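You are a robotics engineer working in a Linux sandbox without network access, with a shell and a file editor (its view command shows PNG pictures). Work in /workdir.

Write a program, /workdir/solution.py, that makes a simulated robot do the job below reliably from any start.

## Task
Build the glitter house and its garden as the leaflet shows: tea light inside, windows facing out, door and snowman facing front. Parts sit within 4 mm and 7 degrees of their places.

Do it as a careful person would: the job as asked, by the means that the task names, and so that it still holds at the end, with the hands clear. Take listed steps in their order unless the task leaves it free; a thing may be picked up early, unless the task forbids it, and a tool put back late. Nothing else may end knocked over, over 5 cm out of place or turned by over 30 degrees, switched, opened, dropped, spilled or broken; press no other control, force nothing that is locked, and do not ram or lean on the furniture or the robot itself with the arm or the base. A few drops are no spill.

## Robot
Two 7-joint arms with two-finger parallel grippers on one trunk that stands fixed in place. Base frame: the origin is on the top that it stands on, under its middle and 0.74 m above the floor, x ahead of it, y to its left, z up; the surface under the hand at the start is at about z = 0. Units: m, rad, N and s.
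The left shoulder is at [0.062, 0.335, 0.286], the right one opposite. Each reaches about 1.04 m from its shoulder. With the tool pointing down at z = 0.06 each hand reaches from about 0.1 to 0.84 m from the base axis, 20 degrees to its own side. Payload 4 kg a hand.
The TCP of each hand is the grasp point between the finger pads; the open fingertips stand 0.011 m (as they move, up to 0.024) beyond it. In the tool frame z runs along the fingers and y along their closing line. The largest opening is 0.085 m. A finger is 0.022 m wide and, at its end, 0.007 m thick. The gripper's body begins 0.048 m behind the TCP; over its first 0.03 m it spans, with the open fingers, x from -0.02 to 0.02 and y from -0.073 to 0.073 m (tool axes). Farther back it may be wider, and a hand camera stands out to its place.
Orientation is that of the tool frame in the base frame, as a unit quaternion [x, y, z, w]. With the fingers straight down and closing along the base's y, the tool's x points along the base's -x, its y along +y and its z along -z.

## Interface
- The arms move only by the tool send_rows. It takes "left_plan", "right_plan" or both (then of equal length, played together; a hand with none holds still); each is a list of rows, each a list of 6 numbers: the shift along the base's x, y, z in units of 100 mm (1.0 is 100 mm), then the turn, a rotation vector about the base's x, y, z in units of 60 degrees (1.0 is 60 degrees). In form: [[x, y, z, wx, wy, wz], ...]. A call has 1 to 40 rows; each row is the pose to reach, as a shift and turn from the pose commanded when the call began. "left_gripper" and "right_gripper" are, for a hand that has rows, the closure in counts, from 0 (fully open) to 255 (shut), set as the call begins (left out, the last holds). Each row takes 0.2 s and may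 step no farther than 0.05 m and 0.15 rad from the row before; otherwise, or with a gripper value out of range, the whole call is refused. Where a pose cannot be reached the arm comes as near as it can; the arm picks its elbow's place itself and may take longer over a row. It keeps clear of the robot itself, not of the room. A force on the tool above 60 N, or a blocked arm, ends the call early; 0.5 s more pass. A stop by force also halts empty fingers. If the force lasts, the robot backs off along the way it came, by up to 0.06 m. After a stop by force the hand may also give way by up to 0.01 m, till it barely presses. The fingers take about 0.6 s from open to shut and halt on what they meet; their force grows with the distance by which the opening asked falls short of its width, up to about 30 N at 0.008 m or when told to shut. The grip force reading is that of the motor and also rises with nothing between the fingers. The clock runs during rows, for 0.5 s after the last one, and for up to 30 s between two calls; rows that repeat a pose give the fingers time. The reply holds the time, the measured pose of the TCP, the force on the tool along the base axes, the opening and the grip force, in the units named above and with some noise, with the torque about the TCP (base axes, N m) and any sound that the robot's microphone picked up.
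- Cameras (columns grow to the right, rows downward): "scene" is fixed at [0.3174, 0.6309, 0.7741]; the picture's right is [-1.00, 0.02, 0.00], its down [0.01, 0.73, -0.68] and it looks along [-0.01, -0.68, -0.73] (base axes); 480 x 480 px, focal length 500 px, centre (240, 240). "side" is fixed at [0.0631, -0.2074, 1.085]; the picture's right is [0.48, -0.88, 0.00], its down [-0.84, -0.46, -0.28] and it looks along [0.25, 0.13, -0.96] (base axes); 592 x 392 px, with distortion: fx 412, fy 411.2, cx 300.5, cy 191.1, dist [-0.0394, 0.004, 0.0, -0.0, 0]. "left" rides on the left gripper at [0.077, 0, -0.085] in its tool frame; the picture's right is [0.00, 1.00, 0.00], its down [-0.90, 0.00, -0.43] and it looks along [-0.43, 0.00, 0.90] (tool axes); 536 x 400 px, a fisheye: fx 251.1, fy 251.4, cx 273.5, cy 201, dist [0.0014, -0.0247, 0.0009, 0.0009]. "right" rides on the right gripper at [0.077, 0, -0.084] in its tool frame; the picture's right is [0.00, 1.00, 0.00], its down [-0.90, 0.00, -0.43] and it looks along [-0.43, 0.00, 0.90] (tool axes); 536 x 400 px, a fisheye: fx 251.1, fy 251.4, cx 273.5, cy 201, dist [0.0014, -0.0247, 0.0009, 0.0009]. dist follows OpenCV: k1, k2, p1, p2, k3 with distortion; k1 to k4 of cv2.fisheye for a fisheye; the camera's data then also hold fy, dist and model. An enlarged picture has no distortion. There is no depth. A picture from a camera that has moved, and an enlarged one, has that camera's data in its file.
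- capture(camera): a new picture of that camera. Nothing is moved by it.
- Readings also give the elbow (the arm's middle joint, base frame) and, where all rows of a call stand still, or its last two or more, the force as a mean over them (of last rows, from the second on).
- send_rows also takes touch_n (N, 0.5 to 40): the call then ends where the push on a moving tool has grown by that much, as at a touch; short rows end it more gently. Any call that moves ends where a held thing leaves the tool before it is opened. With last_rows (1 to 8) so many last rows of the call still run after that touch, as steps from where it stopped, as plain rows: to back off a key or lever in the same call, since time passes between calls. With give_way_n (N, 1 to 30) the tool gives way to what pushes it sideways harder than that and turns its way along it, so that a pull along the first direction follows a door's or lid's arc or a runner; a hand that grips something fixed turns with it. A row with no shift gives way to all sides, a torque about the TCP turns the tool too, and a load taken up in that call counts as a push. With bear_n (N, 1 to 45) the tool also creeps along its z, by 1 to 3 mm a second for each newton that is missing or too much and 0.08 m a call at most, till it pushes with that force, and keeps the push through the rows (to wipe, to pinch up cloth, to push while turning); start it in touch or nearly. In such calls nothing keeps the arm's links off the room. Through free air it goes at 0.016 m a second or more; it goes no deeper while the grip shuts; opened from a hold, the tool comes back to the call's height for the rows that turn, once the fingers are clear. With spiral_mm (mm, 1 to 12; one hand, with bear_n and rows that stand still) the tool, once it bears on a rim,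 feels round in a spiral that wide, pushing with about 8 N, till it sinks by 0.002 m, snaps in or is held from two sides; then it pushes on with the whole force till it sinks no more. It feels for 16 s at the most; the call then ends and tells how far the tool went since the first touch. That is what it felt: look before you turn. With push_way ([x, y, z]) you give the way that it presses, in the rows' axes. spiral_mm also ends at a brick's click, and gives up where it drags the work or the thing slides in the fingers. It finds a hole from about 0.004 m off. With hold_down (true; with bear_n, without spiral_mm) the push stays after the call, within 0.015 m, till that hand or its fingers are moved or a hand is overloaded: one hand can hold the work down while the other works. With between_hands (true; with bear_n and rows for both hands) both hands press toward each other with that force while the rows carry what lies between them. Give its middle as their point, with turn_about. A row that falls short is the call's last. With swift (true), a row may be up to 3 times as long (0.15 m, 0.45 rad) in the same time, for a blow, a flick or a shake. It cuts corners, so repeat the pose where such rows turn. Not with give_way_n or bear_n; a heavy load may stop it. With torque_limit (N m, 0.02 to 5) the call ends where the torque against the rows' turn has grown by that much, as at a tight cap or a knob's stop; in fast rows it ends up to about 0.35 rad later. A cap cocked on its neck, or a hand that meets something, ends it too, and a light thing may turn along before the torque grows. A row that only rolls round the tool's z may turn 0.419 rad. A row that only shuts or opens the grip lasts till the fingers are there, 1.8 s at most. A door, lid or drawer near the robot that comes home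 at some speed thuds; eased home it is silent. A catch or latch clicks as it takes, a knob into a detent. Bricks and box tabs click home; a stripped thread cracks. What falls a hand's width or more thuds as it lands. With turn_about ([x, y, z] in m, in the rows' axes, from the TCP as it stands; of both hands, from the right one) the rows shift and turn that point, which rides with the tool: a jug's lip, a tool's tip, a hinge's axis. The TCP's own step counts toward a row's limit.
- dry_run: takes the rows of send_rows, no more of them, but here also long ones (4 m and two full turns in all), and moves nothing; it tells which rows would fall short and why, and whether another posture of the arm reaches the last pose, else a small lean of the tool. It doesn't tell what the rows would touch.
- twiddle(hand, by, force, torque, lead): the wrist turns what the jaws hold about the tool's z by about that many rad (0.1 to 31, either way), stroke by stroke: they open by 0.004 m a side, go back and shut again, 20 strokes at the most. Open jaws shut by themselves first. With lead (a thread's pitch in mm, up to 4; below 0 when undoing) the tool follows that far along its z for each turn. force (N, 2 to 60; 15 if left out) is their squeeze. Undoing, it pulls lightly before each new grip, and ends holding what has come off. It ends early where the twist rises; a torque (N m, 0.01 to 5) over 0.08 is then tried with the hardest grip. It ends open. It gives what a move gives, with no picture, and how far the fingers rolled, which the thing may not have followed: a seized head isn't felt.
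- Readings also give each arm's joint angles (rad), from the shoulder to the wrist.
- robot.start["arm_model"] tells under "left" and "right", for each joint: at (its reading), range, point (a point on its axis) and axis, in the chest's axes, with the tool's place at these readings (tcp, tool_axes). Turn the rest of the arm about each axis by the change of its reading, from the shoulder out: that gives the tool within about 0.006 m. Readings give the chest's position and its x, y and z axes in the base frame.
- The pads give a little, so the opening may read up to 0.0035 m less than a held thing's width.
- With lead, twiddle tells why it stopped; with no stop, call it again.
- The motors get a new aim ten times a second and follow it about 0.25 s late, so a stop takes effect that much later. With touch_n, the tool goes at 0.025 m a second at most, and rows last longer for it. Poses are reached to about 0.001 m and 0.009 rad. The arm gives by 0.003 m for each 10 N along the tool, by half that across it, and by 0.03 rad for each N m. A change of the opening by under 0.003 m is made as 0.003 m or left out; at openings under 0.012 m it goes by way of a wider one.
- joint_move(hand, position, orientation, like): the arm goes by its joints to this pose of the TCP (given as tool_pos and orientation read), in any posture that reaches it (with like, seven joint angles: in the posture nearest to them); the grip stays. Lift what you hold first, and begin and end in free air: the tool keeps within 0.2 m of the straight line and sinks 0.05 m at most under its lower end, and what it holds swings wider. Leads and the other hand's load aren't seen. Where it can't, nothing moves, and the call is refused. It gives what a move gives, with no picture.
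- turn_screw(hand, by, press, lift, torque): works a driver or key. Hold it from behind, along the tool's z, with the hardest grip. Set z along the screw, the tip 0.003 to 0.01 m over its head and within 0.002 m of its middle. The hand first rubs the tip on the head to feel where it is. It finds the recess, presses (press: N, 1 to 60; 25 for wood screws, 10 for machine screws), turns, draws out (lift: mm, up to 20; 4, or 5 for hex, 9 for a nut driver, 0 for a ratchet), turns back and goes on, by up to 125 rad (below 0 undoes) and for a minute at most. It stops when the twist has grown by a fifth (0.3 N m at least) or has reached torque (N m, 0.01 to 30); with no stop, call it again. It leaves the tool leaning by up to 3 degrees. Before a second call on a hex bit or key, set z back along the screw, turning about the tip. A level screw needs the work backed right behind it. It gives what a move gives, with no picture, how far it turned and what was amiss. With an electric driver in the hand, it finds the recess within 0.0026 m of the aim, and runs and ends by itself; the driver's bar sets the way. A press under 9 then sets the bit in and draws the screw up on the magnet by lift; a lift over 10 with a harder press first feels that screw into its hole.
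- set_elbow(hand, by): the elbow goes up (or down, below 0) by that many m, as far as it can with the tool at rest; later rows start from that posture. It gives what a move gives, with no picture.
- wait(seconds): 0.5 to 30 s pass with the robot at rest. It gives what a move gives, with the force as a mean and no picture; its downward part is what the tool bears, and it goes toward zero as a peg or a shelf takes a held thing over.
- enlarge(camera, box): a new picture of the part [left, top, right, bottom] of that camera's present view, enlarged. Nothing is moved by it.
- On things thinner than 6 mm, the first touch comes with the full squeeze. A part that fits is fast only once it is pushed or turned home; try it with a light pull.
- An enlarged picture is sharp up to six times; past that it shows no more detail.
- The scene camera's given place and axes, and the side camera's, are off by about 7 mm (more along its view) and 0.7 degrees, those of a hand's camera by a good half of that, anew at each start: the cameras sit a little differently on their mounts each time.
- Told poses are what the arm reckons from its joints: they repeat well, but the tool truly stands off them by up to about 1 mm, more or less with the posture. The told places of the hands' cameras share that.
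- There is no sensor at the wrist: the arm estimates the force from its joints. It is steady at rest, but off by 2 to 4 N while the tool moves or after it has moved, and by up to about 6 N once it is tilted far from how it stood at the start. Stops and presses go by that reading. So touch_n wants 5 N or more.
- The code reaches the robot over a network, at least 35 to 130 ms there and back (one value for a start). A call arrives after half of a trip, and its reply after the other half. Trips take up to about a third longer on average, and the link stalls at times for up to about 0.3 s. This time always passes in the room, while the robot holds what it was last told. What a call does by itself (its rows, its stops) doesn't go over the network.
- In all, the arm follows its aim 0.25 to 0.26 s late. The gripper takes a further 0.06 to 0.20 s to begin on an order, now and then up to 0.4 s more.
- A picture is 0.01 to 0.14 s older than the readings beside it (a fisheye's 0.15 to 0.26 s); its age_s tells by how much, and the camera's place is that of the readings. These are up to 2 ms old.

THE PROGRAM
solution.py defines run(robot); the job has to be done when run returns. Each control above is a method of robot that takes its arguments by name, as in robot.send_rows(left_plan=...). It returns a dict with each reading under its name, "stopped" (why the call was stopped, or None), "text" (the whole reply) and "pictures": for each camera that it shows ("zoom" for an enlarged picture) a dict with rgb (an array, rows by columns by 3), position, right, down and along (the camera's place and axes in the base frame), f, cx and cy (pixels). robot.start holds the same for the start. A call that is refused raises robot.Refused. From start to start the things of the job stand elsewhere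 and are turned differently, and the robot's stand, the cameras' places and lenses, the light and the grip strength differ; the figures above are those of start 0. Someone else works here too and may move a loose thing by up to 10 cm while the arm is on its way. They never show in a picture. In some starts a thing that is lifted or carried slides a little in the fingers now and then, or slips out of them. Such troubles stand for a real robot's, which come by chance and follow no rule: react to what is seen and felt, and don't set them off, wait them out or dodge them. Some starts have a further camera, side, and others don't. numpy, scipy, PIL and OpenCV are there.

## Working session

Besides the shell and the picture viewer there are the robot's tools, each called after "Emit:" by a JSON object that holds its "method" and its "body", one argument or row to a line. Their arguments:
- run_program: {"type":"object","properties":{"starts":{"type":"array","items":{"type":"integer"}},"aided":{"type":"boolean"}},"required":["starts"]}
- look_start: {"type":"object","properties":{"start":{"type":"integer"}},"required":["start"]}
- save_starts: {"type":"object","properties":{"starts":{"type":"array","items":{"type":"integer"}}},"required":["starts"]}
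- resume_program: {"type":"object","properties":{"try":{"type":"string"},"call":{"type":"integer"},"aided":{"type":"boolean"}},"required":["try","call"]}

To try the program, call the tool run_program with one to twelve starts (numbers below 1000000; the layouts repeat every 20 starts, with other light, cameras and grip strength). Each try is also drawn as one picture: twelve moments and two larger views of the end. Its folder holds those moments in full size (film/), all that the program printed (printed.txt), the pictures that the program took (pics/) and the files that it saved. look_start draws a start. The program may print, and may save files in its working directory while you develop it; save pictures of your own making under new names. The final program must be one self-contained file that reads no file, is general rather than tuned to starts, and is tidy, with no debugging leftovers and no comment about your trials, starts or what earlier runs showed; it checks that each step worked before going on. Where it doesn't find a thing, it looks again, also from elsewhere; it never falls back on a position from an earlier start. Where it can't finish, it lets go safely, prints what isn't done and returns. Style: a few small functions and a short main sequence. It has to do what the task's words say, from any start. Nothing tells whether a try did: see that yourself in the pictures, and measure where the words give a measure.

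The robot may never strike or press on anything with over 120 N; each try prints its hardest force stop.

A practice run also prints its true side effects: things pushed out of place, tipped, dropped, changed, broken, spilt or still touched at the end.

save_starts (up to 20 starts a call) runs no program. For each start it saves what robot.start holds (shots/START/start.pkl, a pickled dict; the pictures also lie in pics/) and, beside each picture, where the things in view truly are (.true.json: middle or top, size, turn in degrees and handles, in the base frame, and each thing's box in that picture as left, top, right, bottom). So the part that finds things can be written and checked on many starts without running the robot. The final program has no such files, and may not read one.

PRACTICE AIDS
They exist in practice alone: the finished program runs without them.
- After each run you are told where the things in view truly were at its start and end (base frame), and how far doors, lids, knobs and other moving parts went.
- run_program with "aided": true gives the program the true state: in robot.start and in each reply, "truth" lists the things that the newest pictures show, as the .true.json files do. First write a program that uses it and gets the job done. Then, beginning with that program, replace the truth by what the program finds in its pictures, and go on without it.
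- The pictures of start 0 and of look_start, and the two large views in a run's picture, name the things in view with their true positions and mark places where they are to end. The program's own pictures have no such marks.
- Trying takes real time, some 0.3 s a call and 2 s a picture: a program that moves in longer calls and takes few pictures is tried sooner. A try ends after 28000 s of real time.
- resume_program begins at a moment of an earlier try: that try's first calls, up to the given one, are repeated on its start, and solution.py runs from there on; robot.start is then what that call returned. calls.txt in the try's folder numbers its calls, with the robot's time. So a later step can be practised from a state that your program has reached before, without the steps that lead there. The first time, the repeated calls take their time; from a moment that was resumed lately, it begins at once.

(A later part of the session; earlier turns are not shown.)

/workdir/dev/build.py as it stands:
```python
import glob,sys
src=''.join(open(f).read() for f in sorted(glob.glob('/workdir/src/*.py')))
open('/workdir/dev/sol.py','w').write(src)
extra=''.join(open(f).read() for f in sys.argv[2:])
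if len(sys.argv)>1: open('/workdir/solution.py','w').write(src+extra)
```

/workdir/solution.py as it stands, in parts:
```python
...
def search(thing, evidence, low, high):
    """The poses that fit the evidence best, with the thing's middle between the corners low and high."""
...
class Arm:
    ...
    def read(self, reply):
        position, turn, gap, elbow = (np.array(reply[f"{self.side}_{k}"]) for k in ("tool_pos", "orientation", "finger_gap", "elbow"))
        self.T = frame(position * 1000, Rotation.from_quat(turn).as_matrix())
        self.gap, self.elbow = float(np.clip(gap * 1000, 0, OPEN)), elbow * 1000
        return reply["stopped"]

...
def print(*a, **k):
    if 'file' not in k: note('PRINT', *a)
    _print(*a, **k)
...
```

Emit:
{"method": "run_program", "body": {
  "starts": [256,240,241,242,243,244,245,246,247,248,249,276],
  "aided": true
}}

```text
start 256: the program ran to its end; ended at 1373 s after 732 calls; force stops 0; side effects: none; picture: runs/054_start256/film.png
truly, at the start (base frame, m): snowy base middle [0.251, 0.078, 0.013], turned -93.0 degrees; battery tea light middle [0.155, 0.3, 0.037], turned -134.0 degrees; door wall middle [0.274, 0.445, 0.066], turned -90.0 degrees; back wall middle [0.33, 0.445, 0.066], turned -90.0 degrees; side wall middle [0.278, 0.333, 0.042], turned -90.0 degrees; side wall middle [0.33, 0.333, 0.042], turned -90.0 degrees; house roof middle [0.351, -0.276, 0.049], turned -32.0 degrees; green tree half middle [0.153, -0.127, 0.057], turned -90.0 degrees; teal tree half middle [0.265, -0.127, 0.057], turned -90.0 degrees; green tree half middle [0.209, -0.127, 0.057], turned -90.0 degrees; teal tree half middle [0.321, -0.127, 0.057], turned -90.0 degrees; picket fence middle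 [0.163, 0.445, 0.029], turned -90.0 degrees; picket fence middle [0.218, 0.445, 0.029], turned -90.0 degrees; snowman body middle [0.033, -0.251, 0.025], turned -125.0 degrees; snowman head middle [0.249, -0.348, 0.015], turned 20.0 degrees; street lamp middle [0.163, -0.283, 0.053], turned -90.0 degrees
truly, at the end (base frame, m): snowy base middle [0.251, 0.077, 0.013], turned -93.0 degrees; battery tea light middle [0.283, 0.076, 0.04], turned -140.0 degrees; door wall middle [0.244, 0.077, 0.067], turned -93.0 degrees; back wall middle [0.317, 0.074, 0.067], turned 87.0 degrees; side wall middle [0.284, 0.118, 0.043], turned 178.0 degrees; side wall middle [0.281, 0.033, 0.043], turned -2.0 degrees; house roof middle [0.283, 0.075, 0.115], turned -93.0 degrees; green tree half middle [0.295, 0.175, 0.058], turned -93.0 degrees; teal tree half middle [0.296, 0.175, 0.058], turned -3.0 degrees; green tree half middle [0.28, -0.025, 0.058], turned -93.0 degrees; teal tree half middle [0.28, -0.025, 0.058], turned -3.0 degrees; picket fence middle [0.177, 0.002, 0.03], turned 87.0 degrees; picket fence middle [0.185, 0.159, 0.03], turned 87.0 degrees; snowman body middle [0.225, 0.151, 0.034], turned -36.0 degrees; snowman head middle [0.225, 0.151, 0.064], turned -95.0 degrees; street lamp middle [0.22, 0.011, 0.054], turned 86.0 degrees
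snowman body: the arm fell short

start 240: the program ran to its end; ended at 1275 s after 676 calls; force stops 0; side effects: none; picture: runs/054_start240/film.png
truly, at the start (base frame, m): snowy base middle [0.369, -0.046, 0.013], turned -99.0 degrees; battery tea light middle [0.305, 0.155, 0.037], turned 0.0 degrees; door wall middle [0.365, 0.303, 0.066], turned -84.0 degrees; back wall middle [0.421, 0.309, 0.066], turned -84.0 degrees; side wall middle [0.381, 0.192, 0.042], turned -84.0 degrees; side wall middle [0.433, 0.198, 0.042], turned -84.0 degrees; house roof middle [0.394, -0.459, 0.049], turned 74.0 degrees; green tree half middle [0.234, -0.289, 0.057], turned -82.0 degrees; teal tree half middle [0.345, -0.274, 0.057], turned -82.0 degrees; green tree half middle [0.29, -0.282, 0.057], turned -82.0 degrees; teal tree half middle [0.401, -0.267, 0.057], turned -82.0 degrees; picket fence middle [0.255, 0.291, 0.029], turned -84.0 degrees; picket fence middle [0.31, 0.297, 0.029], turned -84.0 degrees; snowman body middle [0.125, -0.416, 0.025], turned 94.0 degrees; snowman head middle [0.143, -0.38, 0.012], turned 93.0 degrees; street lamp middle [0.265, -0.442, 0.053], turned -82.0 degrees
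truly, at the end (base frame, m): snowy base middle [0.369, -0.047, 0.013], turned -99.0 degrees; battery tea light middle [0.401, -0.052, 0.04], turned 29.0 degrees; door wall middle [0.363, -0.046, 0.067], turned -99.0 degrees; back wall middle [0.433, -0.057, 0.067], turned 81.0 degrees; side wall middle [0.408, -0.01, 0.043], turned 171.0 degrees; side wall middle [0.394, -0.094, 0.043], turned -9.0 degrees; house roof middle [0.401, -0.052, 0.115], turned -99.0 degrees; green tree half middle [0.425, 0.045, 0.058], turned -99.0 degrees; teal tree half middle [0.426, 0.045, 0.058], turned -9.0 degrees; green tree half middle [0.386, -0.151, 0.058], turned -99.0 degrees; teal tree half middle [0.387, -0.151, 0.058], turned -9.0 degrees; picket fence middle [0.288, -0.112, 0.03], turned -99.0 degrees; picket fence middle [0.313, 0.041, 0.03], turned 81.0 degrees; snowman body middle [0.352, 0.029, 0.034], turned -43.0 degrees; snowman head middle [0.352, 0.029, 0.064], turned -101.0 degrees; street lamp middle [0.33, -0.109, 0.054], turned 81.0 degrees

start 241: the program ran to its end; ended at 1201 s after 653 calls; force stops 0; side effects: none; picture: runs/054_start241/film.png
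truly, at the start (base frame, m): snowy base middle [0.318, -0.05, 0.013], turned -80.0 degrees; battery tea light middle [0.241, 0.166, 0.037], turned 134.0 degrees; door wall middle [0.324, 0.295, 0.066], turned -90.0 degrees; back wall middle [0.38, 0.295, 0.066], turned -90.0 degrees; side wall middle [0.328, 0.183, 0.042], turned -90.0 degrees; side wall middle [0.38, 0.183, 0.042], turned -90.0 degrees; house roof middle [0.373, -0.46, 0.049], turned 58.0 degrees; green tree half middle [0.193, -0.271, 0.057], turned -91.0 degrees; teal tree half middle [0.305, -0.274, 0.057], turned -91.0 degrees; green tree half middle [0.249, -0.272, 0.057], turned -91.0 degrees; teal tree half middle [0.361, -0.275, 0.057], turned -91.0 degrees; picket fence middle [0.213, 0.295, 0.029], turned -90.0 degrees; picket fence middle [0.268, 0.295, 0.029], turned -90.0 degrees; snowman body middle [0.064, -0.448, 0.025], turned -97.0 degrees; snowman head middle [0.428, -0.383, 0.012], turned 94.0 degrees; street lamp middle [0.2, -0.427, 0.053], turned -91.0 degrees
truly, at the end (base frame, m): snowy base middle [0.317, -0.05, 0.013], turned -80.0 degrees; battery tea light middle [0.349, -0.045, 0.04], turned -3.0 degrees; door wall middle [0.31, -0.052, 0.066], turned -80.0 degrees; back wall middle [0.383, -0.039, 0.067], turned 100.0 degrees; side wall middle [0.342, -0.003, 0.043], turned -170.0 degrees; side wall middle [0.356, -0.087, 0.043], turned 10.0 degrees; house roof middle [0.35, -0.045, 0.115], turned -80.0 degrees; green tree half middle [0.34, 0.055, 0.058], turned -80.0 degrees; teal tree half middle [0.339, 0.055, 0.058], turned 10.0 degrees; green tree half middle [0.368, -0.143, 0.058], turned -80.0 degrees; teal tree half middle [0.368, -0.143, 0.058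], turned 10.0 degrees; picket fence middle [0.262, -0.139, 0.03], turned -80.0 degrees; picket fence middle [0.235, 0.014, 0.03], turned -80.0 degrees; snowman body middle [0.275, 0.016, 0.034], turned 138.0 degrees; snowman head middle [0.275, 0.016, 0.064], turned -84.0 degrees; street lamp middle [0.301, -0.122, 0.054], turned -81.0 degrees

start 242: the program ran to its end; ended at 1222 s after 660 calls; force stops 0; side effects: none; picture: runs/054_start242/film.png
truly, at the start (base frame, m): snowy base middle [0.327, 0.003, 0.013], turned -79.0 degrees; battery tea light middle [0.231, 0.228, 0.037], turned 44.0 degrees; door wall middle [0.378, 0.347, 0.066], turned -98.0 degrees; back wall middle [0.433, 0.339, 0.066], turned -98.0 degrees; side wall middle [0.366, 0.235, 0.042], turned -98.0 degrees; side wall middle [0.417, 0.228, 0.042], turned -98.0 degrees; house roof middle [0.391, -0.422, 0.049], turned 148.0 degrees; green tree half middle [0.24, -0.23, 0.057], turned -90.0 degrees; teal tree half middle [0.352, -0.231, 0.057], turned -90.0 degrees; green tree half middle [0.296, -0.23, 0.057], turned -90.0 degrees; teal tree half middle [0.408, -0.231, 0.057], turned -90.0 degrees; picket fence middle [0.268, 0.363, 0.029], turned -98.0 degrees; picket fence middle [0.323, 0.355, 0.029], turned -98.0 degrees; snowman body middle [0.523, -0.25, 0.025], turned 102.0 degrees; snowman head middle [0.512, -0.312, 0.012], turned -81.0 degrees; street lamp middle [0.249, -0.386, 0.053], turned -90.0 degrees
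truly, at the end (base frame, m): snowy base middle [0.327, 0.003, 0.013], turned -79.0 degrees; battery tea light middle [0.359, 0.01, 0.04], turned 25.0 degrees; door wall middle [0.322, 0.002, 0.067], turned -79.0 degrees; back wall middle [0.391, 0.016, 0.067], turned 101.0 degrees; side wall middle [0.35, 0.051, 0.043], turned -168.0 degrees; side wall middle [0.367, -0.032, 0.043], turned 11.0 degrees; house roof middle [0.359, 0.01, 0.115], turned -79.0 degrees; green tree half middle [0.347, 0.109, 0.058], turned -79.0 degrees; teal tree half middle [0.347, 0.109, 0.058], turned 11.0 degrees; green tree half middle [0.38, -0.088, 0.058], turned -79.0 degrees; teal tree half middle [0.38, -0.088, 0.058], turned 11.0 degrees; picket fence middle [0.274, -0.087, 0.03], turned -79.0 degrees; picket fence middle [0.243, 0.066, 0.03], turned -79.0 degrees; snowman body middle [0.284, 0.068, 0.034], turned -13.0 degrees; snowman head middle [0.284, 0.068, 0.064], turned -78.0 degrees; street lamp middle [0.313, -0.069, 0.054], turned -79.0 degrees

start 243: the program ran to its end; ended at 1313 s after 652 calls; force stops 0; side effects: none; picture: runs/054_start243/film.png
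truly, at the start (base frame, m): snowy base middle [0.37, -0.002, 0.013], turned -91.0 degrees; battery tea light middle [0.279, 0.19, 0.037], turned -97.0 degrees; door wall middle [0.384, 0.344, 0.066], turned -91.0 degrees; back wall middle [0.44, 0.344, 0.066], turned -91.0 degrees; side wall middle [0.386, 0.232, 0.042], turned -91.0 degrees; side wall middle [0.438, 0.232, 0.042], turned -91.0 degrees; house roof middle [0.396, -0.37, 0.059], turned -132.0 degrees; green tree half middle [0.253, -0.227, 0.057], turned -90.0 degrees; teal tree half middle [0.365, -0.227, 0.057], turned -90.0 degrees; green tree half middle [0.309, -0.227, 0.057], turned -90.0 degrees; teal tree half middle [0.421, -0.227, 0.057], turned -90.0 degrees; picket fence middle [0.273, 0.346, 0.029], turned -91.0 degrees; picket fence middle [0.328, 0.345, 0.029], turned -91.0 degrees; snowman body middle [0.066, -0.192, 0.025], turned -136.0 degrees; snowman head middle [0.169, -0.153, 0.015], turned 36.0 degrees; street lamp middle [0.263, -0.383, 0.053], turned -90.0 degrees
truly, at the end (base frame, m): snowy base middle [0.37, -0.002, 0.013], turned -91.0 degrees; battery tea light middle [0.402, -0.003, 0.04], turned -39.0 degrees; door wall middle [0.364, -0.002, 0.067], turned -91.0 degrees; back wall middle [0.434, -0.004, 0.067], turned 89.0 degrees; side wall middle [0.402, 0.039, 0.043], turned 179.0 degrees; side wall middle [0.401, -0.045, 0.043], turned -1.0 degrees; house roof middle [0.402, -0.003, 0.115], turned -91.0 degrees; green tree half middle [0.412, 0.097, 0.058], turned -91.0 degrees; teal tree half middle [0.411, 0.097, 0.058], turned -1.0 degrees; green tree half middle [0.402, -0.103, 0.058], turned -91.0 degrees; teal tree half middle [0.402, -0.103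, 0.058], turned -1.0 degrees; picket fence middle [0.298, -0.08, 0.03], turned -91.0 degrees; picket fence middle [0.301, 0.077, 0.03], turned -91.0 degrees; snowman body middle [0.341, 0.07, 0.034], turned -160.0 degrees; snowman head middle [0.341, 0.07, 0.064], turned -92.0 degrees; street lamp middle [0.34, -0.07, 0.054], turned -92.0 degrees

start 244: the program ran to its end; ended at 1136 s after 619 calls; force stops 0; side effects: none; picture: runs/054_start244/film.png
truly, at the start (base frame, m): snowy base middle [0.333, 0.0, 0.013], turned -85.0 degrees; battery tea light middle [0.273, 0.197, 0.037], turned 42.0 degrees; door wall middle [0.37, 0.352, 0.066], turned -89.0 degrees; back wall middle [0.426, 0.353, 0.066], turned -89.0 degrees; side wall middle [0.376, 0.24, 0.042], turned -89.0 degrees; side wall middle [0.428, 0.241, 0.042], turned -89.0 degrees; house roof middle [0.416, -0.409, 0.049], turned 122.0 degrees; green tree half middle [0.267, -0.216, 0.057], turned -93.0 degrees; teal tree half middle [0.379, -0.223, 0.057], turned -93.0 degrees; green tree half middle [0.323, -0.219, 0.057], turned -93.0 degrees; teal tree half middle [0.435, -0.226, 0.057], turned -93.0 degrees; picket fence middle [0.259, 0.349, 0.029], turned -89.0 degrees; picket fence middle [0.314, 0.35, 0.029], turned -89.0 degrees; snowman body middle [0.151, -0.147, 0.025], turned 31.0 degrees; snowman head middle [0.176, -0.201, 0.012], turned -99.0 degrees; street lamp middle [0.269, -0.373, 0.053], turned -93.0 degrees
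truly, at the end (base frame, m): snowy base middle [0.333, 0.0, 0.013], turned -85.0 degrees; battery tea light middle [0.364, 0.002, 0.04], turned 104.0 degrees; door wall middle [0.326, -0.001, 0.066], turned -85.0 degrees; back wall middle [0.398, 0.005, 0.067], turned 95.0 degrees; side wall middle [0.361, 0.045, 0.043], turned -175.0 degrees; side wall middle [0.368, -0.04, 0.043], turned 5.0 degrees; house roof middle [0.365, 0.002, 0.115], turned -86.0 degrees; green tree half middle [0.364, 0.103, 0.058], turned -85.0 degrees; teal tree half middle [0.364, 0.102, 0.058], turned 5.0 degrees; green tree half middle [0.375, -0.097, 0.058], turned -85.0 degrees; teal tree half middle [0.375, -0.097, 0.058], turned 5.0 degrees; picket fence middle [0.269, -0.084, 0.03], turned -85.0 degrees; picket fence middle [0.256, 0.071, 0.03], turned -85.0 degrees; snowman body middle [0.297, 0.069, 0.034], turned 103.0 degrees; snowman head middle [0.296, 0.069, 0.064], turned -85.0 degrees; street lamp middle [0.31, -0.071, 0.054], turned 5.0 degrees

start 245: the program ran to its end; ended at 1428 s after 727 calls; force stops 0; side effects: none; picture: runs/054_start245/film.png
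truly, at the start (base frame, m): snowy base middle [0.353, 0.016, 0.013], turned -99.0 degrees; battery tea light middle [0.283, 0.233, 0.037], turned 90.0 degrees; door wall middle [0.374, 0.345, 0.066], turned -90.0 degrees; back wall middle [0.43, 0.345, 0.066], turned -90.0 degrees; side wall middle [0.378, 0.233, 0.042], turned -90.0 degrees; side wall middle [0.43, 0.233, 0.042], turned -90.0 degrees; house roof middle [0.429, -0.421, 0.049], turned -56.0 degrees; green tree half middle [0.253, -0.227, 0.057], turned -90.0 degrees; teal tree half middle [0.365, -0.227, 0.057], turned -90.0 degrees; green tree half middle [0.309, -0.227, 0.057], turned -90.0 degrees; teal tree half middle [0.421, -0.227, 0.057], turned -90.0 degrees; picket fence middle [0.263, 0.345, 0.029], turned -90.0 degrees; picket fence middle [0.318, 0.345, 0.029], turned -90.0 degrees; snowman body middle [0.479, -0.235, 0.015], turned -84.0 degrees; snowman head middle [0.182, -0.188, 0.015], turned -5.0 degrees; street lamp middle [0.263, -0.383, 0.053], turned -90.0 degrees
truly, at the end (base frame, m): snowy base middle [0.353, 0.016, 0.013], turned -99.0 degrees; battery tea light middle [0.384, 0.01, 0.04], turned 149.0 degrees; door wall middle [0.347, 0.016, 0.067], turned -99.0 degrees; back wall middle [0.416, 0.006, 0.067], turned 81.0 degrees; side wall middle [0.391, 0.053, 0.043], turned 171.0 degrees; side wall middle [0.377, -0.031, 0.043], turned -9.0 degrees; house roof middle [0.384, 0.011, 0.115], turned -98.0 degrees; green tree half middle [0.408, 0.108, 0.058], turned -99.0 degrees; teal tree half middle [0.408, 0.108, 0.058], turned -9.0 degrees; green tree half middle [0.371, -0.088, 0.058], turned -99.0 degrees; teal tree half middle [0.371, -0.088, 0.058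], turned -9.0 degrees; picket fence middle [0.271, -0.05, 0.03], turned -99.0 degrees; picket fence middle [0.295, 0.103, 0.03], turned -99.0 degrees; snowman body middle [0.334, 0.092, 0.034], turned -122.0 degrees; snowman head middle [0.334, 0.092, 0.064], turned -98.0 degrees; street lamp middle [0.315, -0.047, 0.054], turned -9.0 degrees
left fence: stopped in row 12 (left hand): the held thing left the tool; the commanded pose is now the measured one

start 246: the program ran to its end; ended at 1188 s after 638 calls; force stops 0; side effects: none; picture: runs/054_start246/film.png
truly, at the start (base frame, m): snowy base middle [0.325, 0.008, 0.013], turned -91.0 degrees; battery tea light middle [0.26, 0.236, 0.037], turned -171.0 degrees; door wall middle [0.383, 0.338, 0.066], turned -92.0 degrees; back wall middle [0.439, 0.335, 0.066], turned -92.0 degrees; side wall middle [0.382, 0.226, 0.042], turned -92.0 degrees; side wall middle [0.434, 0.223, 0.042], turned -92.0 degrees; house roof middle [0.44, -0.347, 0.049], turned -151.0 degrees; green tree half middle [0.247, -0.227, 0.057], turned -90.0 degrees; teal tree half middle [0.359, -0.226, 0.057], turned -90.0 degrees; green tree half middle [0.303, -0.226, 0.057], turned -90.0 degrees; teal tree half middle [0.415, -0.226, 0.057], turned -90.0 degrees; picket fence middle [0.272, 0.342, 0.029], turned -92.0 degrees; picket fence middle [0.327, 0.34, 0.029], turned -92.0 degrees; snowman body middle [0.263, -0.452, 0.025], turned -135.0 degrees; snowman head middle [0.345, -0.168, 0.015], turned 124.0 degrees; street lamp middle [0.258, -0.382, 0.053], turned -90.0 degrees
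truly, at the end (base frame, m): snowy base middle [0.325, 0.008, 0.013], turned -91.0 degrees; battery tea light middle [0.357, 0.007, 0.04], turned 156.0 degrees; door wall middle [0.319, 0.007, 0.067], turned -91.0 degrees; back wall middle [0.391, 0.007, 0.067], turned 89.0 degrees; side wall middle [0.357, 0.05, 0.043], turned 179.0 degrees; side wall middle [0.356, -0.035, 0.043], turned -1.0 degrees; house roof middle [0.358, 0.007, 0.115], turned -90.0 degrees; green tree half middle [0.366, 0.107, 0.058], turned -91.0 degrees; teal tree half middle [0.366, 0.107, 0.058], turned -1.0 degrees; green tree half middle [0.358, -0.092, 0.058], turned -91.0 degrees; teal tree half middle [0.358, -0.093, 0.058], turned -1.0 degrees; picket fence middle [0.255, -0.07, 0.03], turned 89.0 degrees; picket fence middle [0.256, 0.086, 0.03], turned -91.0 degrees; snowman body middle [0.296, 0.08, 0.034], turned -3.0 degrees; snowman head middle [0.296, 0.08, 0.064], turned -90.0 degrees; street lamp middle [0.297, -0.06, 0.054], turned -1.0 degrees

start 247: the program ran to its end; ended at 1326 s after 684 calls; force stops 0; side effects: none; picture: runs/054_start247/film.png
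truly, at the start (base frame, m): snowy base middle [0.309, 0.017, 0.013], turned -90.0 degrees; battery tea light middle [0.258, 0.213, 0.037], turned 19.0 degrees; door wall middle [0.367, 0.351, 0.066], turned -86.0 degrees; back wall middle [0.423, 0.355, 0.066], turned -86.0 degrees; side wall middle [0.378, 0.24, 0.042], turned -86.0 degrees; side wall middle [0.43, 0.243, 0.042], turned -86.0 degrees; house roof middle [0.404, -0.351, 0.059], turned -152.0 degrees; green tree half middle [0.253, -0.227, 0.057], turned -90.0 degrees; teal tree half middle [0.365, -0.227, 0.057], turned -90.0 degrees; green tree half middle [0.309, -0.227, 0.057], turned -90.0 degrees; teal tree half middle [0.421, -0.227, 0.057], turned -90.0 degrees; picket fence middle [0.256, 0.344, 0.029], turned -86.0 degrees; picket fence middle [0.311, 0.347, 0.029], turned -86.0 degrees; snowman body middle [0.285, -0.443, 0.025], turned 152.0 degrees; snowman head middle [0.178, -0.4, 0.015], turned 128.0 degrees; street lamp middle [0.263, -0.383, 0.053], turned -90.0 degrees
truly, at the end (base frame, m): snowy base middle [0.309, 0.017, 0.013], turned -90.0 degrees; battery tea light middle [0.342, 0.018, 0.04], turned 21.0 degrees; door wall middle [0.303, 0.017, 0.067], turned -90.0 degrees; back wall middle [0.375, 0.017, 0.067], turned 90.0 degrees; side wall middle [0.341, 0.06, 0.043], turned 180.0 degrees; side wall middle [0.341, -0.025, 0.043], turned 0.0 degrees; house roof middle [0.34, 0.017, 0.115], turned -90.0 degrees; green tree half middle [0.35, 0.117, 0.058], turned -90.0 degrees; teal tree half middle [0.35, 0.117, 0.058], turned 0.0 degrees; green tree half middle [0.343, -0.083, 0.058], turned -90.0 degrees; teal tree half middle [0.343, -0.083, 0.058], turned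 0.0 degrees; picket fence middle [0.239, -0.06, 0.03], turned -90.0 degrees; picket fence middle [0.239, 0.096, 0.03], turned -90.0 degrees; snowman body middle [0.279, 0.089, 0.034], turned 117.0 degrees; snowman head middle [0.279, 0.089, 0.064], turned -90.0 degrees; street lamp middle [0.281, -0.051, 0.054], turned 0.0 degrees

start 248: the program ran to its end; ended at 1205 s after 637 calls; force stops 0; side effects: none; picture: runs/054_start248/film.png
truly, at the start (base frame, m): snowy base middle [0.348, 0.043, 0.013], turned -81.0 degrees; battery tea light middle [0.247, 0.281, 0.037], turned 158.0 degrees; door wall middle [0.377, 0.389, 0.066], turned -95.0 degrees; back wall middle [0.433, 0.384, 0.066], turned -95.0 degrees; side wall middle [0.371, 0.277, 0.042], turned -95.0 degrees; side wall middle [0.423, 0.272, 0.042], turned -95.0 degrees; house roof middle [0.361, -0.355, 0.049], turned -86.0 degrees; green tree half middle [0.249, -0.183, 0.057], turned -86.0 degrees; teal tree half middle [0.361, -0.176, 0.057], turned -86.0 degrees; green tree half middle [0.305, -0.179, 0.057], turned -86.0 degrees; teal tree half middle [0.417, -0.172, 0.057], turned -86.0 degrees; picket fence middle [0.267, 0.399, 0.029], turned -95.0 degrees; picket fence middle [0.322, 0.394, 0.029], turned -95.0 degrees; snowman body middle [0.157, -0.094, 0.025], turned -70.0 degrees; snowman head middle [0.194, -0.016, 0.015], turned -27.0 degrees; street lamp middle [0.269, -0.338, 0.053], turned -86.0 degrees
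truly, at the end (base frame, m): snowy base middle [0.348, 0.043, 0.013], turned -81.0 degrees; battery tea light middle [0.38, 0.048, 0.04], turned -100.0 degrees; door wall middle [0.342, 0.042, 0.067], turned -81.0 degrees; back wall middle [0.413, 0.054, 0.067], turned 99.0 degrees; side wall middle [0.373, 0.09, 0.043], turned -171.0 degrees; side wall middle [0.386, 0.006, 0.043], turned 9.0 degrees; house roof middle [0.38, 0.048, 0.115], turned -81.0 degrees; green tree half middle [0.372, 0.148, 0.058], turned -81.0 degrees; teal tree half middle [0.372, 0.148, 0.058], turned 10.0 degrees; green tree half middle [0.398, -0.05, 0.058], turned -81.0 degrees; teal tree half middle [0.397, -0.05, 0.058], turned 9.0 degrees; picket fence middle [0.291, -0.045, 0.03], turned 99.0 degrees; picket fence middle [0.267, 0.109, 0.03], turned -81.0 degrees; snowman body middle [0.307, 0.109, 0.034], turned -89.0 degrees; snowman head middle [0.307, 0.109, 0.064], turned -83.0 degrees; street lamp middle [0.332, -0.028, 0.054], turned -81.0 degrees

start 249: the program ran to its end; ended at 1107 s after 613 calls; force stops 0; side effects: none; picture: runs/054_start249/film.png
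truly, at the start (base frame, m): snowy base middle [0.309, -0.108, 0.013], turned -74.0 degrees; battery tea light middle [0.231, 0.114, 0.037], turned -104.0 degrees; door wall middle [0.372, 0.246, 0.066], turned -94.0 degrees; back wall middle [0.428, 0.242, 0.066], turned -94.0 degrees; side wall middle [0.367, 0.134, 0.042], turned -94.0 degrees; side wall middle [0.419, 0.13, 0.042], turned -94.0 degrees; house roof middle [0.457, -0.455, 0.049], turned -164.0 degrees; green tree half middle [0.253, -0.327, 0.057], turned -90.0 degrees; teal tree half middle [0.365, -0.327, 0.057], turned -90.0 degrees; green tree half middle [0.309, -0.327, 0.057], turned -90.0 degrees; teal tree half middle [0.421, -0.327, 0.057], turned -90.0 degrees; picket fence middle [0.261, 0.254, 0.029], turned -94.0 degrees; picket fence middle [0.316, 0.25, 0.029], turned -94.0 degrees; snowman body middle [0.181, -0.497, 0.025], turned 82.0 degrees; snowman head middle [0.468, -0.303, 0.015], turned 121.0 degrees; street lamp middle [0.263, -0.483, 0.053], turned -90.0 degrees
truly, at the end (base frame, m): snowy base middle [0.309, -0.108, 0.013], turned -74.0 degrees; battery tea light middle [0.34, -0.1, 0.04], turned -127.0 degrees; door wall middle [0.303, -0.11, 0.067], turned -74.0 degrees; back wall middle [0.373, -0.09, 0.067], turned 106.0 degrees; side wall middle [0.328, -0.059, 0.043], turned -164.0 degrees; side wall middle [0.351, -0.141, 0.043], turned 16.0 degrees; house roof middle [0.34, -0.1, 0.115], turned -74.0 degrees; green tree half middle [0.32, -0.001, 0.058], turned -74.0 degrees; teal tree half middle [0.32, -0.001, 0.058], turned 16.0 degrees; green tree half middle [0.369, -0.195, 0.058], turned -74.0 degrees; teal tree half middle [0.369, -0.195,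 0.058], turned 16.0 degrees; picket fence middle [0.263, -0.203, 0.03], turned -74.0 degrees; picket fence middle [0.221, -0.053, 0.03], turned 106.0 degrees; snowman body middle [0.26, -0.047, 0.034], turned -117.0 degrees; snowman head middle [0.26, -0.048, 0.064], turned -74.0 degrees; street lamp middle [0.301, -0.181, 0.054], turned 105.0 degrees

start 276: the program ran to its end; ended at 1258 s after 657 calls; force stops 0; side effects: none; picture: runs/054_start276/film.png
truly, at the start (base frame, m): snowy base middle [0.251, 0.078, 0.013], turned -93.0 degrees; battery tea light middle [0.155, 0.3, 0.037], turned -134.0 degrees; door wall middle [0.274, 0.445, 0.066], turned -90.0 degrees; back wall middle [0.33, 0.445, 0.066], turned -90.0 degrees; side wall middle [0.278, 0.333, 0.042], turned -90.0 degrees; side wall middle [0.33, 0.333, 0.042], turned -90.0 degrees; house roof middle [0.351, -0.276, 0.049], turned -32.0 degrees; green tree half middle [0.153, -0.127, 0.057], turned -90.0 degrees; teal tree half middle [0.265, -0.127, 0.057], turned -90.0 degrees; green tree half middle [0.209, -0.127, 0.057], turned -90.0 degrees; teal tree half middle [0.321, -0.127, 0.057], turned -90.0 degrees; picket fence middle [0.163, 0.445, 0.029], turned -90.0 degrees; picket fence middle [0.218, 0.445, 0.029], turned -90.0 degrees; snowman body middle [0.033, -0.251, 0.025], turned -125.0 degrees; snowman head middle [0.249, -0.348, 0.015], turned 20.0 degrees; street lamp middle [0.163, -0.283, 0.053], turned -90.0 degrees
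truly, at the end (base frame, m): snowy base middle [0.251, 0.078, 0.013], turned -93.0 degrees; battery tea light middle [0.282, 0.077, 0.04], turned -130.0 degrees; door wall middle [0.243, 0.079, 0.066], turned -93.0 degrees; back wall middle [0.317, 0.075, 0.067], turned 87.0 degrees; side wall middle [0.285, 0.119, 0.043], turned 177.0 degrees; side wall middle [0.28, 0.034, 0.043], turned -3.0 degrees; house roof middle [0.283, 0.077, 0.115], turned -93.0 degrees; green tree half middle [0.296, 0.176, 0.058], turned -93.0 degrees; teal tree half middle [0.296, 0.176, 0.058], turned -3.0 degrees; green tree half middle [0.28, -0.023, 0.058], turned -93.0 degrees; teal tree half middle [0.28, -0.023, 0.058], turned -3.0 degrees; picket fence middle [0.177, 0.004, 0.03], turned 87.0 degrees; picket fence middle [0.185, 0.16, 0.03], turned 87.0 degrees; snowman body middle [0.225, 0.152, 0.034], turned -22.0 degrees; snowman head middle [0.225, 0.152, 0.064], turned -94.0 degrees; street lamp middle [0.22, 0.012, 0.054], turned 87.0 degrees
```

```bash
cd /workdir; grep -n "choose.*snowman body" -A26 runs/054_start256/log.txt | cut -c1-420 | head -50; echo; grep "RAISED\|SHORT\|WIDE\|SLID\|NONE\|REFUSED\|heard" runs/054_*/log.txt | sed 's/runs.054_start//; s/.log.txt//' | cut -c1-200 | head -50
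```

```text
215: 478  871.3 choose snowman body right on base lean 45/45 grip [-4.0, -1.0, 32.0]
216- 481  882.2 #88 check snowman body 0.93 d[-0.1, -0.7, 0.6, 0.2, -0.0, 0.0] true[0.4, -0.3, -0.1] y-125.0/-122 t0/0.1
217- 484  887.0   send_rows right gap 30.1 28.6 F [0.6, -2.7, 2.8] z 41.2  
218- 485  888.7 pick snowman body
219- 488  898.2 #89 check base 0.44 d[-0.3, 3.3, 0.0, 0.0, 0.0, 0.2] true[-2.6, -1.2, 1.1] y-93.0/-93 t0/0.2
220- 493  904.6 #90 measure base 0.90 true[-1.1, -0.4, 0.1] | snowman body 0.80 d[1.1, 0.7, -1.3, 0.6, 0.4, 0.0] true[-0.8, 0.4, 0.9] y-35.0/-32 t1/0.7 seat[2.7, 2.0, 50.1, 0.8, 0.2]
221- 494  910.0   SHORT [ 1.2  0.5 15.9] 0.4 [ 85.  56. -19.  82.  56.  80.  34.] 7 t: 910.0 left_tool_pos: [0.3111, 0.1755, 0.1581] left_orientation: [0.842, 0.537, -0.044, 0.03] left_force: [-1.0, 1.6, 4.7] left_moment: [-0.09, -0.12, 0.11] left_finger_gap: 0.0851 left_gripper_force: 0.1 left_joint angles: [0.188, 0.209, -0.288, 2.204, -0.0
222- 494  910.0 lower RAISED Trouble the arm fell short
223- 495  912.2 place RAISED Trouble the arm fell short
224- 495  912.2 PRINT snowman body: the arm fell short
225- 496  913.6   send_rows right gap 30.1 28.5 F [0.3, -3.8, 0.0] z 124.3  
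226: 500  916.6 choose snowman body right on table lean 45/45 grip [-5.0, -1.0, 33.0]
227- 505  934.2 #91 measure snowman body 0.74 d[-1.3, -0.8, 1.1, -0.7, 2.1, 0.0] true[0.0, 0.5, 0.2] y-112.0/-109 t0/2.2 seat[-1.4, -0.5, 44.4, -0.7, 2.1]
228- 508  938.6 #92 measure snowman body 0.74 d[0.2, 0.3, -0.3, 0.0, 0.2, -0.0] true[0.2, 1.4, 0.3] y-112.0/-109 t2/0.6 seat[-0.2, 0.8, 8.2, -0.1, 0.6]
229- 509  941.6   send_rows right gap 30.1 28.6 F [-1.2, -3.6, 3.6] z 40.5  
230- 510  943.0   send_rows right gap 30.1 28.4 F [-1.1, -3.8, 3.5] z 40.5  
231- 512  943.0 #93 measure snowman body 0.76 d[-0.3, -0.2, 0.2, -0.0, -0.1, 0.0] true[0.3, 0.7, 0.3] y-112.0/-110 t3/0.2 seat[-0.1, -0.3, 0.2, 0.1, -0.2]
232- 512  943.0 lower 8->-0.3
233- 516  947.9 #94 measure snowman body 0.92 d[0.5, 0.2, 0.2, -0.3, 0.2, -0.0] true[0.2, 0.4, 0.1] y-112.0/-110 t0/0.2 seat[0.4, -0.1, 0.4, -0.2, 0.0]
234- 516  947.9 place snowman body
235- 529  977.0 #95 inspect base 0.83 d[-1.5, -1.6, 0.0, 0.0, -0.0, -0.2] true[0.4, -2.0, 0.1] y-93.0/-93 t0/0.2
236- 529  977.0 #95 inspect back wall 0.82 d[-0.7, -1.3, -0.0, 0.2, -0.2, 2.0] true[-1.1, -0.8, 0.6] y87.0/89 t0/0.4
237- 529  977.0 #95 inspect door wall 0.71 d[-0.3, 0.2, -0.7, 0.6, 0.7, 0.1] true[-0.3, -0.9, 0.2] y-93.0/-93 t1/0.8
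238- 529  977.0 #95 inspect left wall 0.89 d[0.6, 0.4, -1.0, -0.3, -0.2, 0.1] true[0.8, -1.3, 1.1] y177.0/177 t0/0.3
239- 529  977.0 #95 inspect right wall 0.87 d[-0.5, -0.7, -0.2, -0.1, -0.1, 0.4] true[0.1, -1.4, 0.2] y-3.0/-2 t0/0.2
240- 529  977.0 #95 inspect roof 0.71 d[0.6, 0.0, -1.4, 0.0, -0.2, -0.4] true[0.2, -1.0, 1.6] y-93.0/-93 t0/0.3
241- 529  977.0 #95 inspect left green tree half 0.72 d[0.2, -0.7, 0.5, -0.2, 0.1, -0.3] true[0.8, -1.2, -0.1] y-93.0/-93 t0/0.3
242- 529  977.0 #95 inspect right green tree half 0.66 d[-0.5, -0.0, -0.5, 0.3, -0.0, 0.1] true[0.3, -2.4, 1.0] y-93.0/-93 t0/0.3
243- 529  977.0 #95 inspect left teal tree half 0.76 d[-0.3, -0.5, -0.3, 0.1, 0.1, -0.2] true[0.5, -1.3, 0.6] y-3.0/-3 t0/0.3
244- 529  977.0 #95 inspect right teal tree half 0.86 d[0.3, 0.0, -1.2, 0.3, -0.3, -0.2] true[0.3, -1.2, 1.1] y-3.0/-3 t0/0.3
245- 529  977.0 #95 inspect street lamp 0.81 d[0.6, -0.2, -1.2, -0.3, -0.6, -1.5] true[0.7, -1.6, 1.4] y86.0/86 t0/0.5
246- 529  977.0 inspect False
247: 533  989.3 choose snowman body right on base lean 0/0 grip [-4.0, -1.0, 27.0]
248- 536  996.0 #96 check snowman body 0.92 d[-1.0, -0.6, -0.2, -0.1, -0.2, -0.0] true[0.3, -0.9, 0.3] y-112.0/-110 t0/0.3
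249- 539 1000.9   send_rows right gap 29.7 28.8 F [1.0, -1.5, 1.8] z 39.5  
250- 540 1002.5 pick snowman body
251- 544 1013.2 #97 check base 0.80 d[0.9, -0.5, 0.0, 0.0, 0.0, 0.2] true[0.9, -1.1, 0.1] y-93.0/-93 t0/0.2
252- 549 1021.8 #98 measure base 0.97 true[1.1, -0.5, 0.0] | snowman body 0.91 d[2.0, -3.1, 1.4, -8.4, -3.5, -0.0] true[0.6, -0.6, 0.3] y-35.0/-32 t9/8.9 seat[1.7, -2.4, 53.0, -8.2, -3.3]
253- 552 1025.1 #99 measure base 0.93 true[1.1, -0.4, -0.2] | snowman body 0.93 d[0.2, 0.2, -0.4, -0.2, -0.1, -0.0] true[0.7, -0.7, 0.6] y-36.0/-33 t0/0.7 seat[-0.2, -0.7, 17.1, -0.6, -0.2]
254- 553 1032.7   send_rows right gap 29.0 29.0 F [1.8, -1.8, 1.0] z 47.2  
255- 554 1034.1   send_rows right gap 29.0 28.9 F [1.9, -2.2, 0.4] z 47.3  
256- 556 1034.1 #100 measure base 0.92 true[1.7, 0.6, 0.2] | snowman body 0.82 d[-0.0, 0.0, 0.7, 0.1, -0.3, 0.0] true[0.7, -0.8, 0.4] y-36.0/-33 t1/0.3 seat[0.2, 2.6, 0.7, 0.4, -0.2]
257- 556 1034.1 lower 17->-0.3
258- 560 1040.2 #101 measure base 0.96 true[1.5, -0.0, 0.2] | snowman body 0.85 d[0.1, -0.9, -0.8, -0.5, -0.0, 0.0] true[0.9, -0.1, 1.2] y-36.0/-33 t0/0.3 seat[0.4, 0.9, -0.2, -0.2, -0.2]
259- 560 1040.2 place snowman body
260- 560 1040.2 install snowman body DONE
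261: 565 1050.1 choose snowman head right on snowman body lean 30/30 grip [-0.0, -0.0, 35.0]
262- 568 1060.0 #102 check snowman head 0.86 d[0.3, -0.2, 0.0, -0.1, -0.5, 0.0] true[-0.1, -0.5, -0.9] y20.0/20 t0/0.2
263- 571 1064.9   send_rows right gap 14.7 28.8 F [0.6, -0.7, 1.9] z 47.3  
264- 572 1066.5 pick snowman head

241: 131  252.8 SLID back wall [-0.5, -0.0, -10.7, -0.0, -0.0, -0.0]
241: 237  441.6 SLID right wall [0.3, 0.0, -6.1, -0.0, 0.2, -0.0]
242: 274  501.6 SLID roof [10.5, 0.9, -7.8, 0.9, -8.3, 0.4]
243: 264  522.0 #44 check!WIDE roof 0.13 d[0.9, 0.0, 0.5, -0.5, 1.2, 1.1] true[-48.6, 44.8, 0.1] y-133.0/-131 t0/1.3
243: 264  522.0 pick RAISED Lost roof
245: 421  792.8 SLID right teal tree half [1.9, -0.0, -10.7, -0.0, -0.3, 0.0]
245: 592 1101.7 place RAISED Trouble stopped in row 12 (left hand): the held thing left the tool; the commanded pose is now the measured one
245: 617 1180.7 #111 inspect!WIDE door wall 0.40 d[-1.7, -1.1, 2.2, 0.5, -1.6, -0.1] true[0.7, -3.8, -2.4] y-99.0/-99 t0/1.5
247: 200  394.4 SLID left wall [0.8, 0.0, -22.1, -0.0, 0.2, -0.0]
247: 487  873.5 #90 check!WIDE snowman body 0.04 d[-0.2, -0.1, 0.2, 0.1, -0.1, 0.0] true[-70.6, -13.9, -9.7] y109.0/-107 t81/0.3
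247: 487  873.5 pick RAISED Lost snowman body
249: 234  445.4 SLID right wall [-0.3, -0.0, -9.3, -0.0, -0.1, -0.0]
256: 494  910.0   SHORT [ 1.2  0.5 15.9] 0.4 [ 85.  56. -19.  82.  56.  80.  34.] 7 t: 910.0 left_tool_pos: [0.3111, 0.1755, 0.1581] left_orientation: [0.842, 0.537, -0.044, 0.03] left_force: [-1.0, 1
256: 494  910.0 lower RAISED Trouble the arm fell short
256: 495  912.2 place RAISED Trouble the arm fell short
256: 646 1201.2 SLID left fence [-0.7, -0.0, -23.7, 0.0, -1.1, 0.0]
256: 650 1214.0   SHORT [-0.2  3.1  0.5] 0.6 [ 35.  25. -32. 141.  35.  36.  -4.] 30 t: 1214.0 left_tool_pos: [0.1861, 0.197, 0.0764] left_orientation: [-0.685, 0.718, 0.088, 0.091] left_force: [-1.9,
256: 654 1219.6   SHORT [ 0.5 -3.6 -0.9] 0.6 [ 31.  22. -35. 139.  30.  39.   2.] 5 t: 1219.6 left_tool_pos: [0.1869, 0.1903, 0.0953] left_orientation: [-0.684, 0.72, 0.083, 0.083] left_force: [-0.6, 
```

```bash
cd /workdir/dev; python3 build.py x; cd ..; cp solution.py /tmp/solution_055.py; rm -rf /tmp/src_055; cp -r src /tmp/src_055; python3 - <<'EOF'
import ast,re,collections
s=open('/workdir/solution.py').read(); t=ast.parse(s)
words=collections.Counter(re.findall(r'\w+',s))
defs=[n.name for n in ast.walk(t) if isinstance(n,(ast.FunctionDef,ast.ClassDef))]+[n.id for n in ast.walk(t) if isinstance(n,ast.Name) and isinstance(n.ctx,ast.Store)]+[a.asname or a.name for n in ast.walk(t) if isinstance(n,(ast.Import,ast.ImportFrom)) for a in n.names]+[n.attr for n in ast.walk(t) if isinstance(n,ast.Attribute) and isinstance(n.ctx,ast.Store)]
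print('unused',sorted({d for d in defs if words[d]<2}))
print('longest',sorted(((n.end_lineno-n.lineno+1,n.name) for n in ast.walk(t) if isinstance(n,ast.FunctionDef)),reverse=True)[:6])
print(len(s.split('\n')), [l.strip() for l in s.split('\n') if re.search(r'open\(|truth|pickle|print\(|imwrite|trial|debug',l)])
EOF
```

```text
unused ['__str__', 'run']
longest [(55, 'kit'), (41, 'search'), (36, 'refine'), (33, 'face'), (31, 'install'), (26, 'match_edges')]
1995 ['def into_the_open(self):', 'print(f"{part.name}: {trouble}")', 'print(f"Stopped, as {trouble}. Not in place: {\', \'.join(missing)}.")', 'print(f"The {arm.side} hand is not clear, as {trouble}.")']
```

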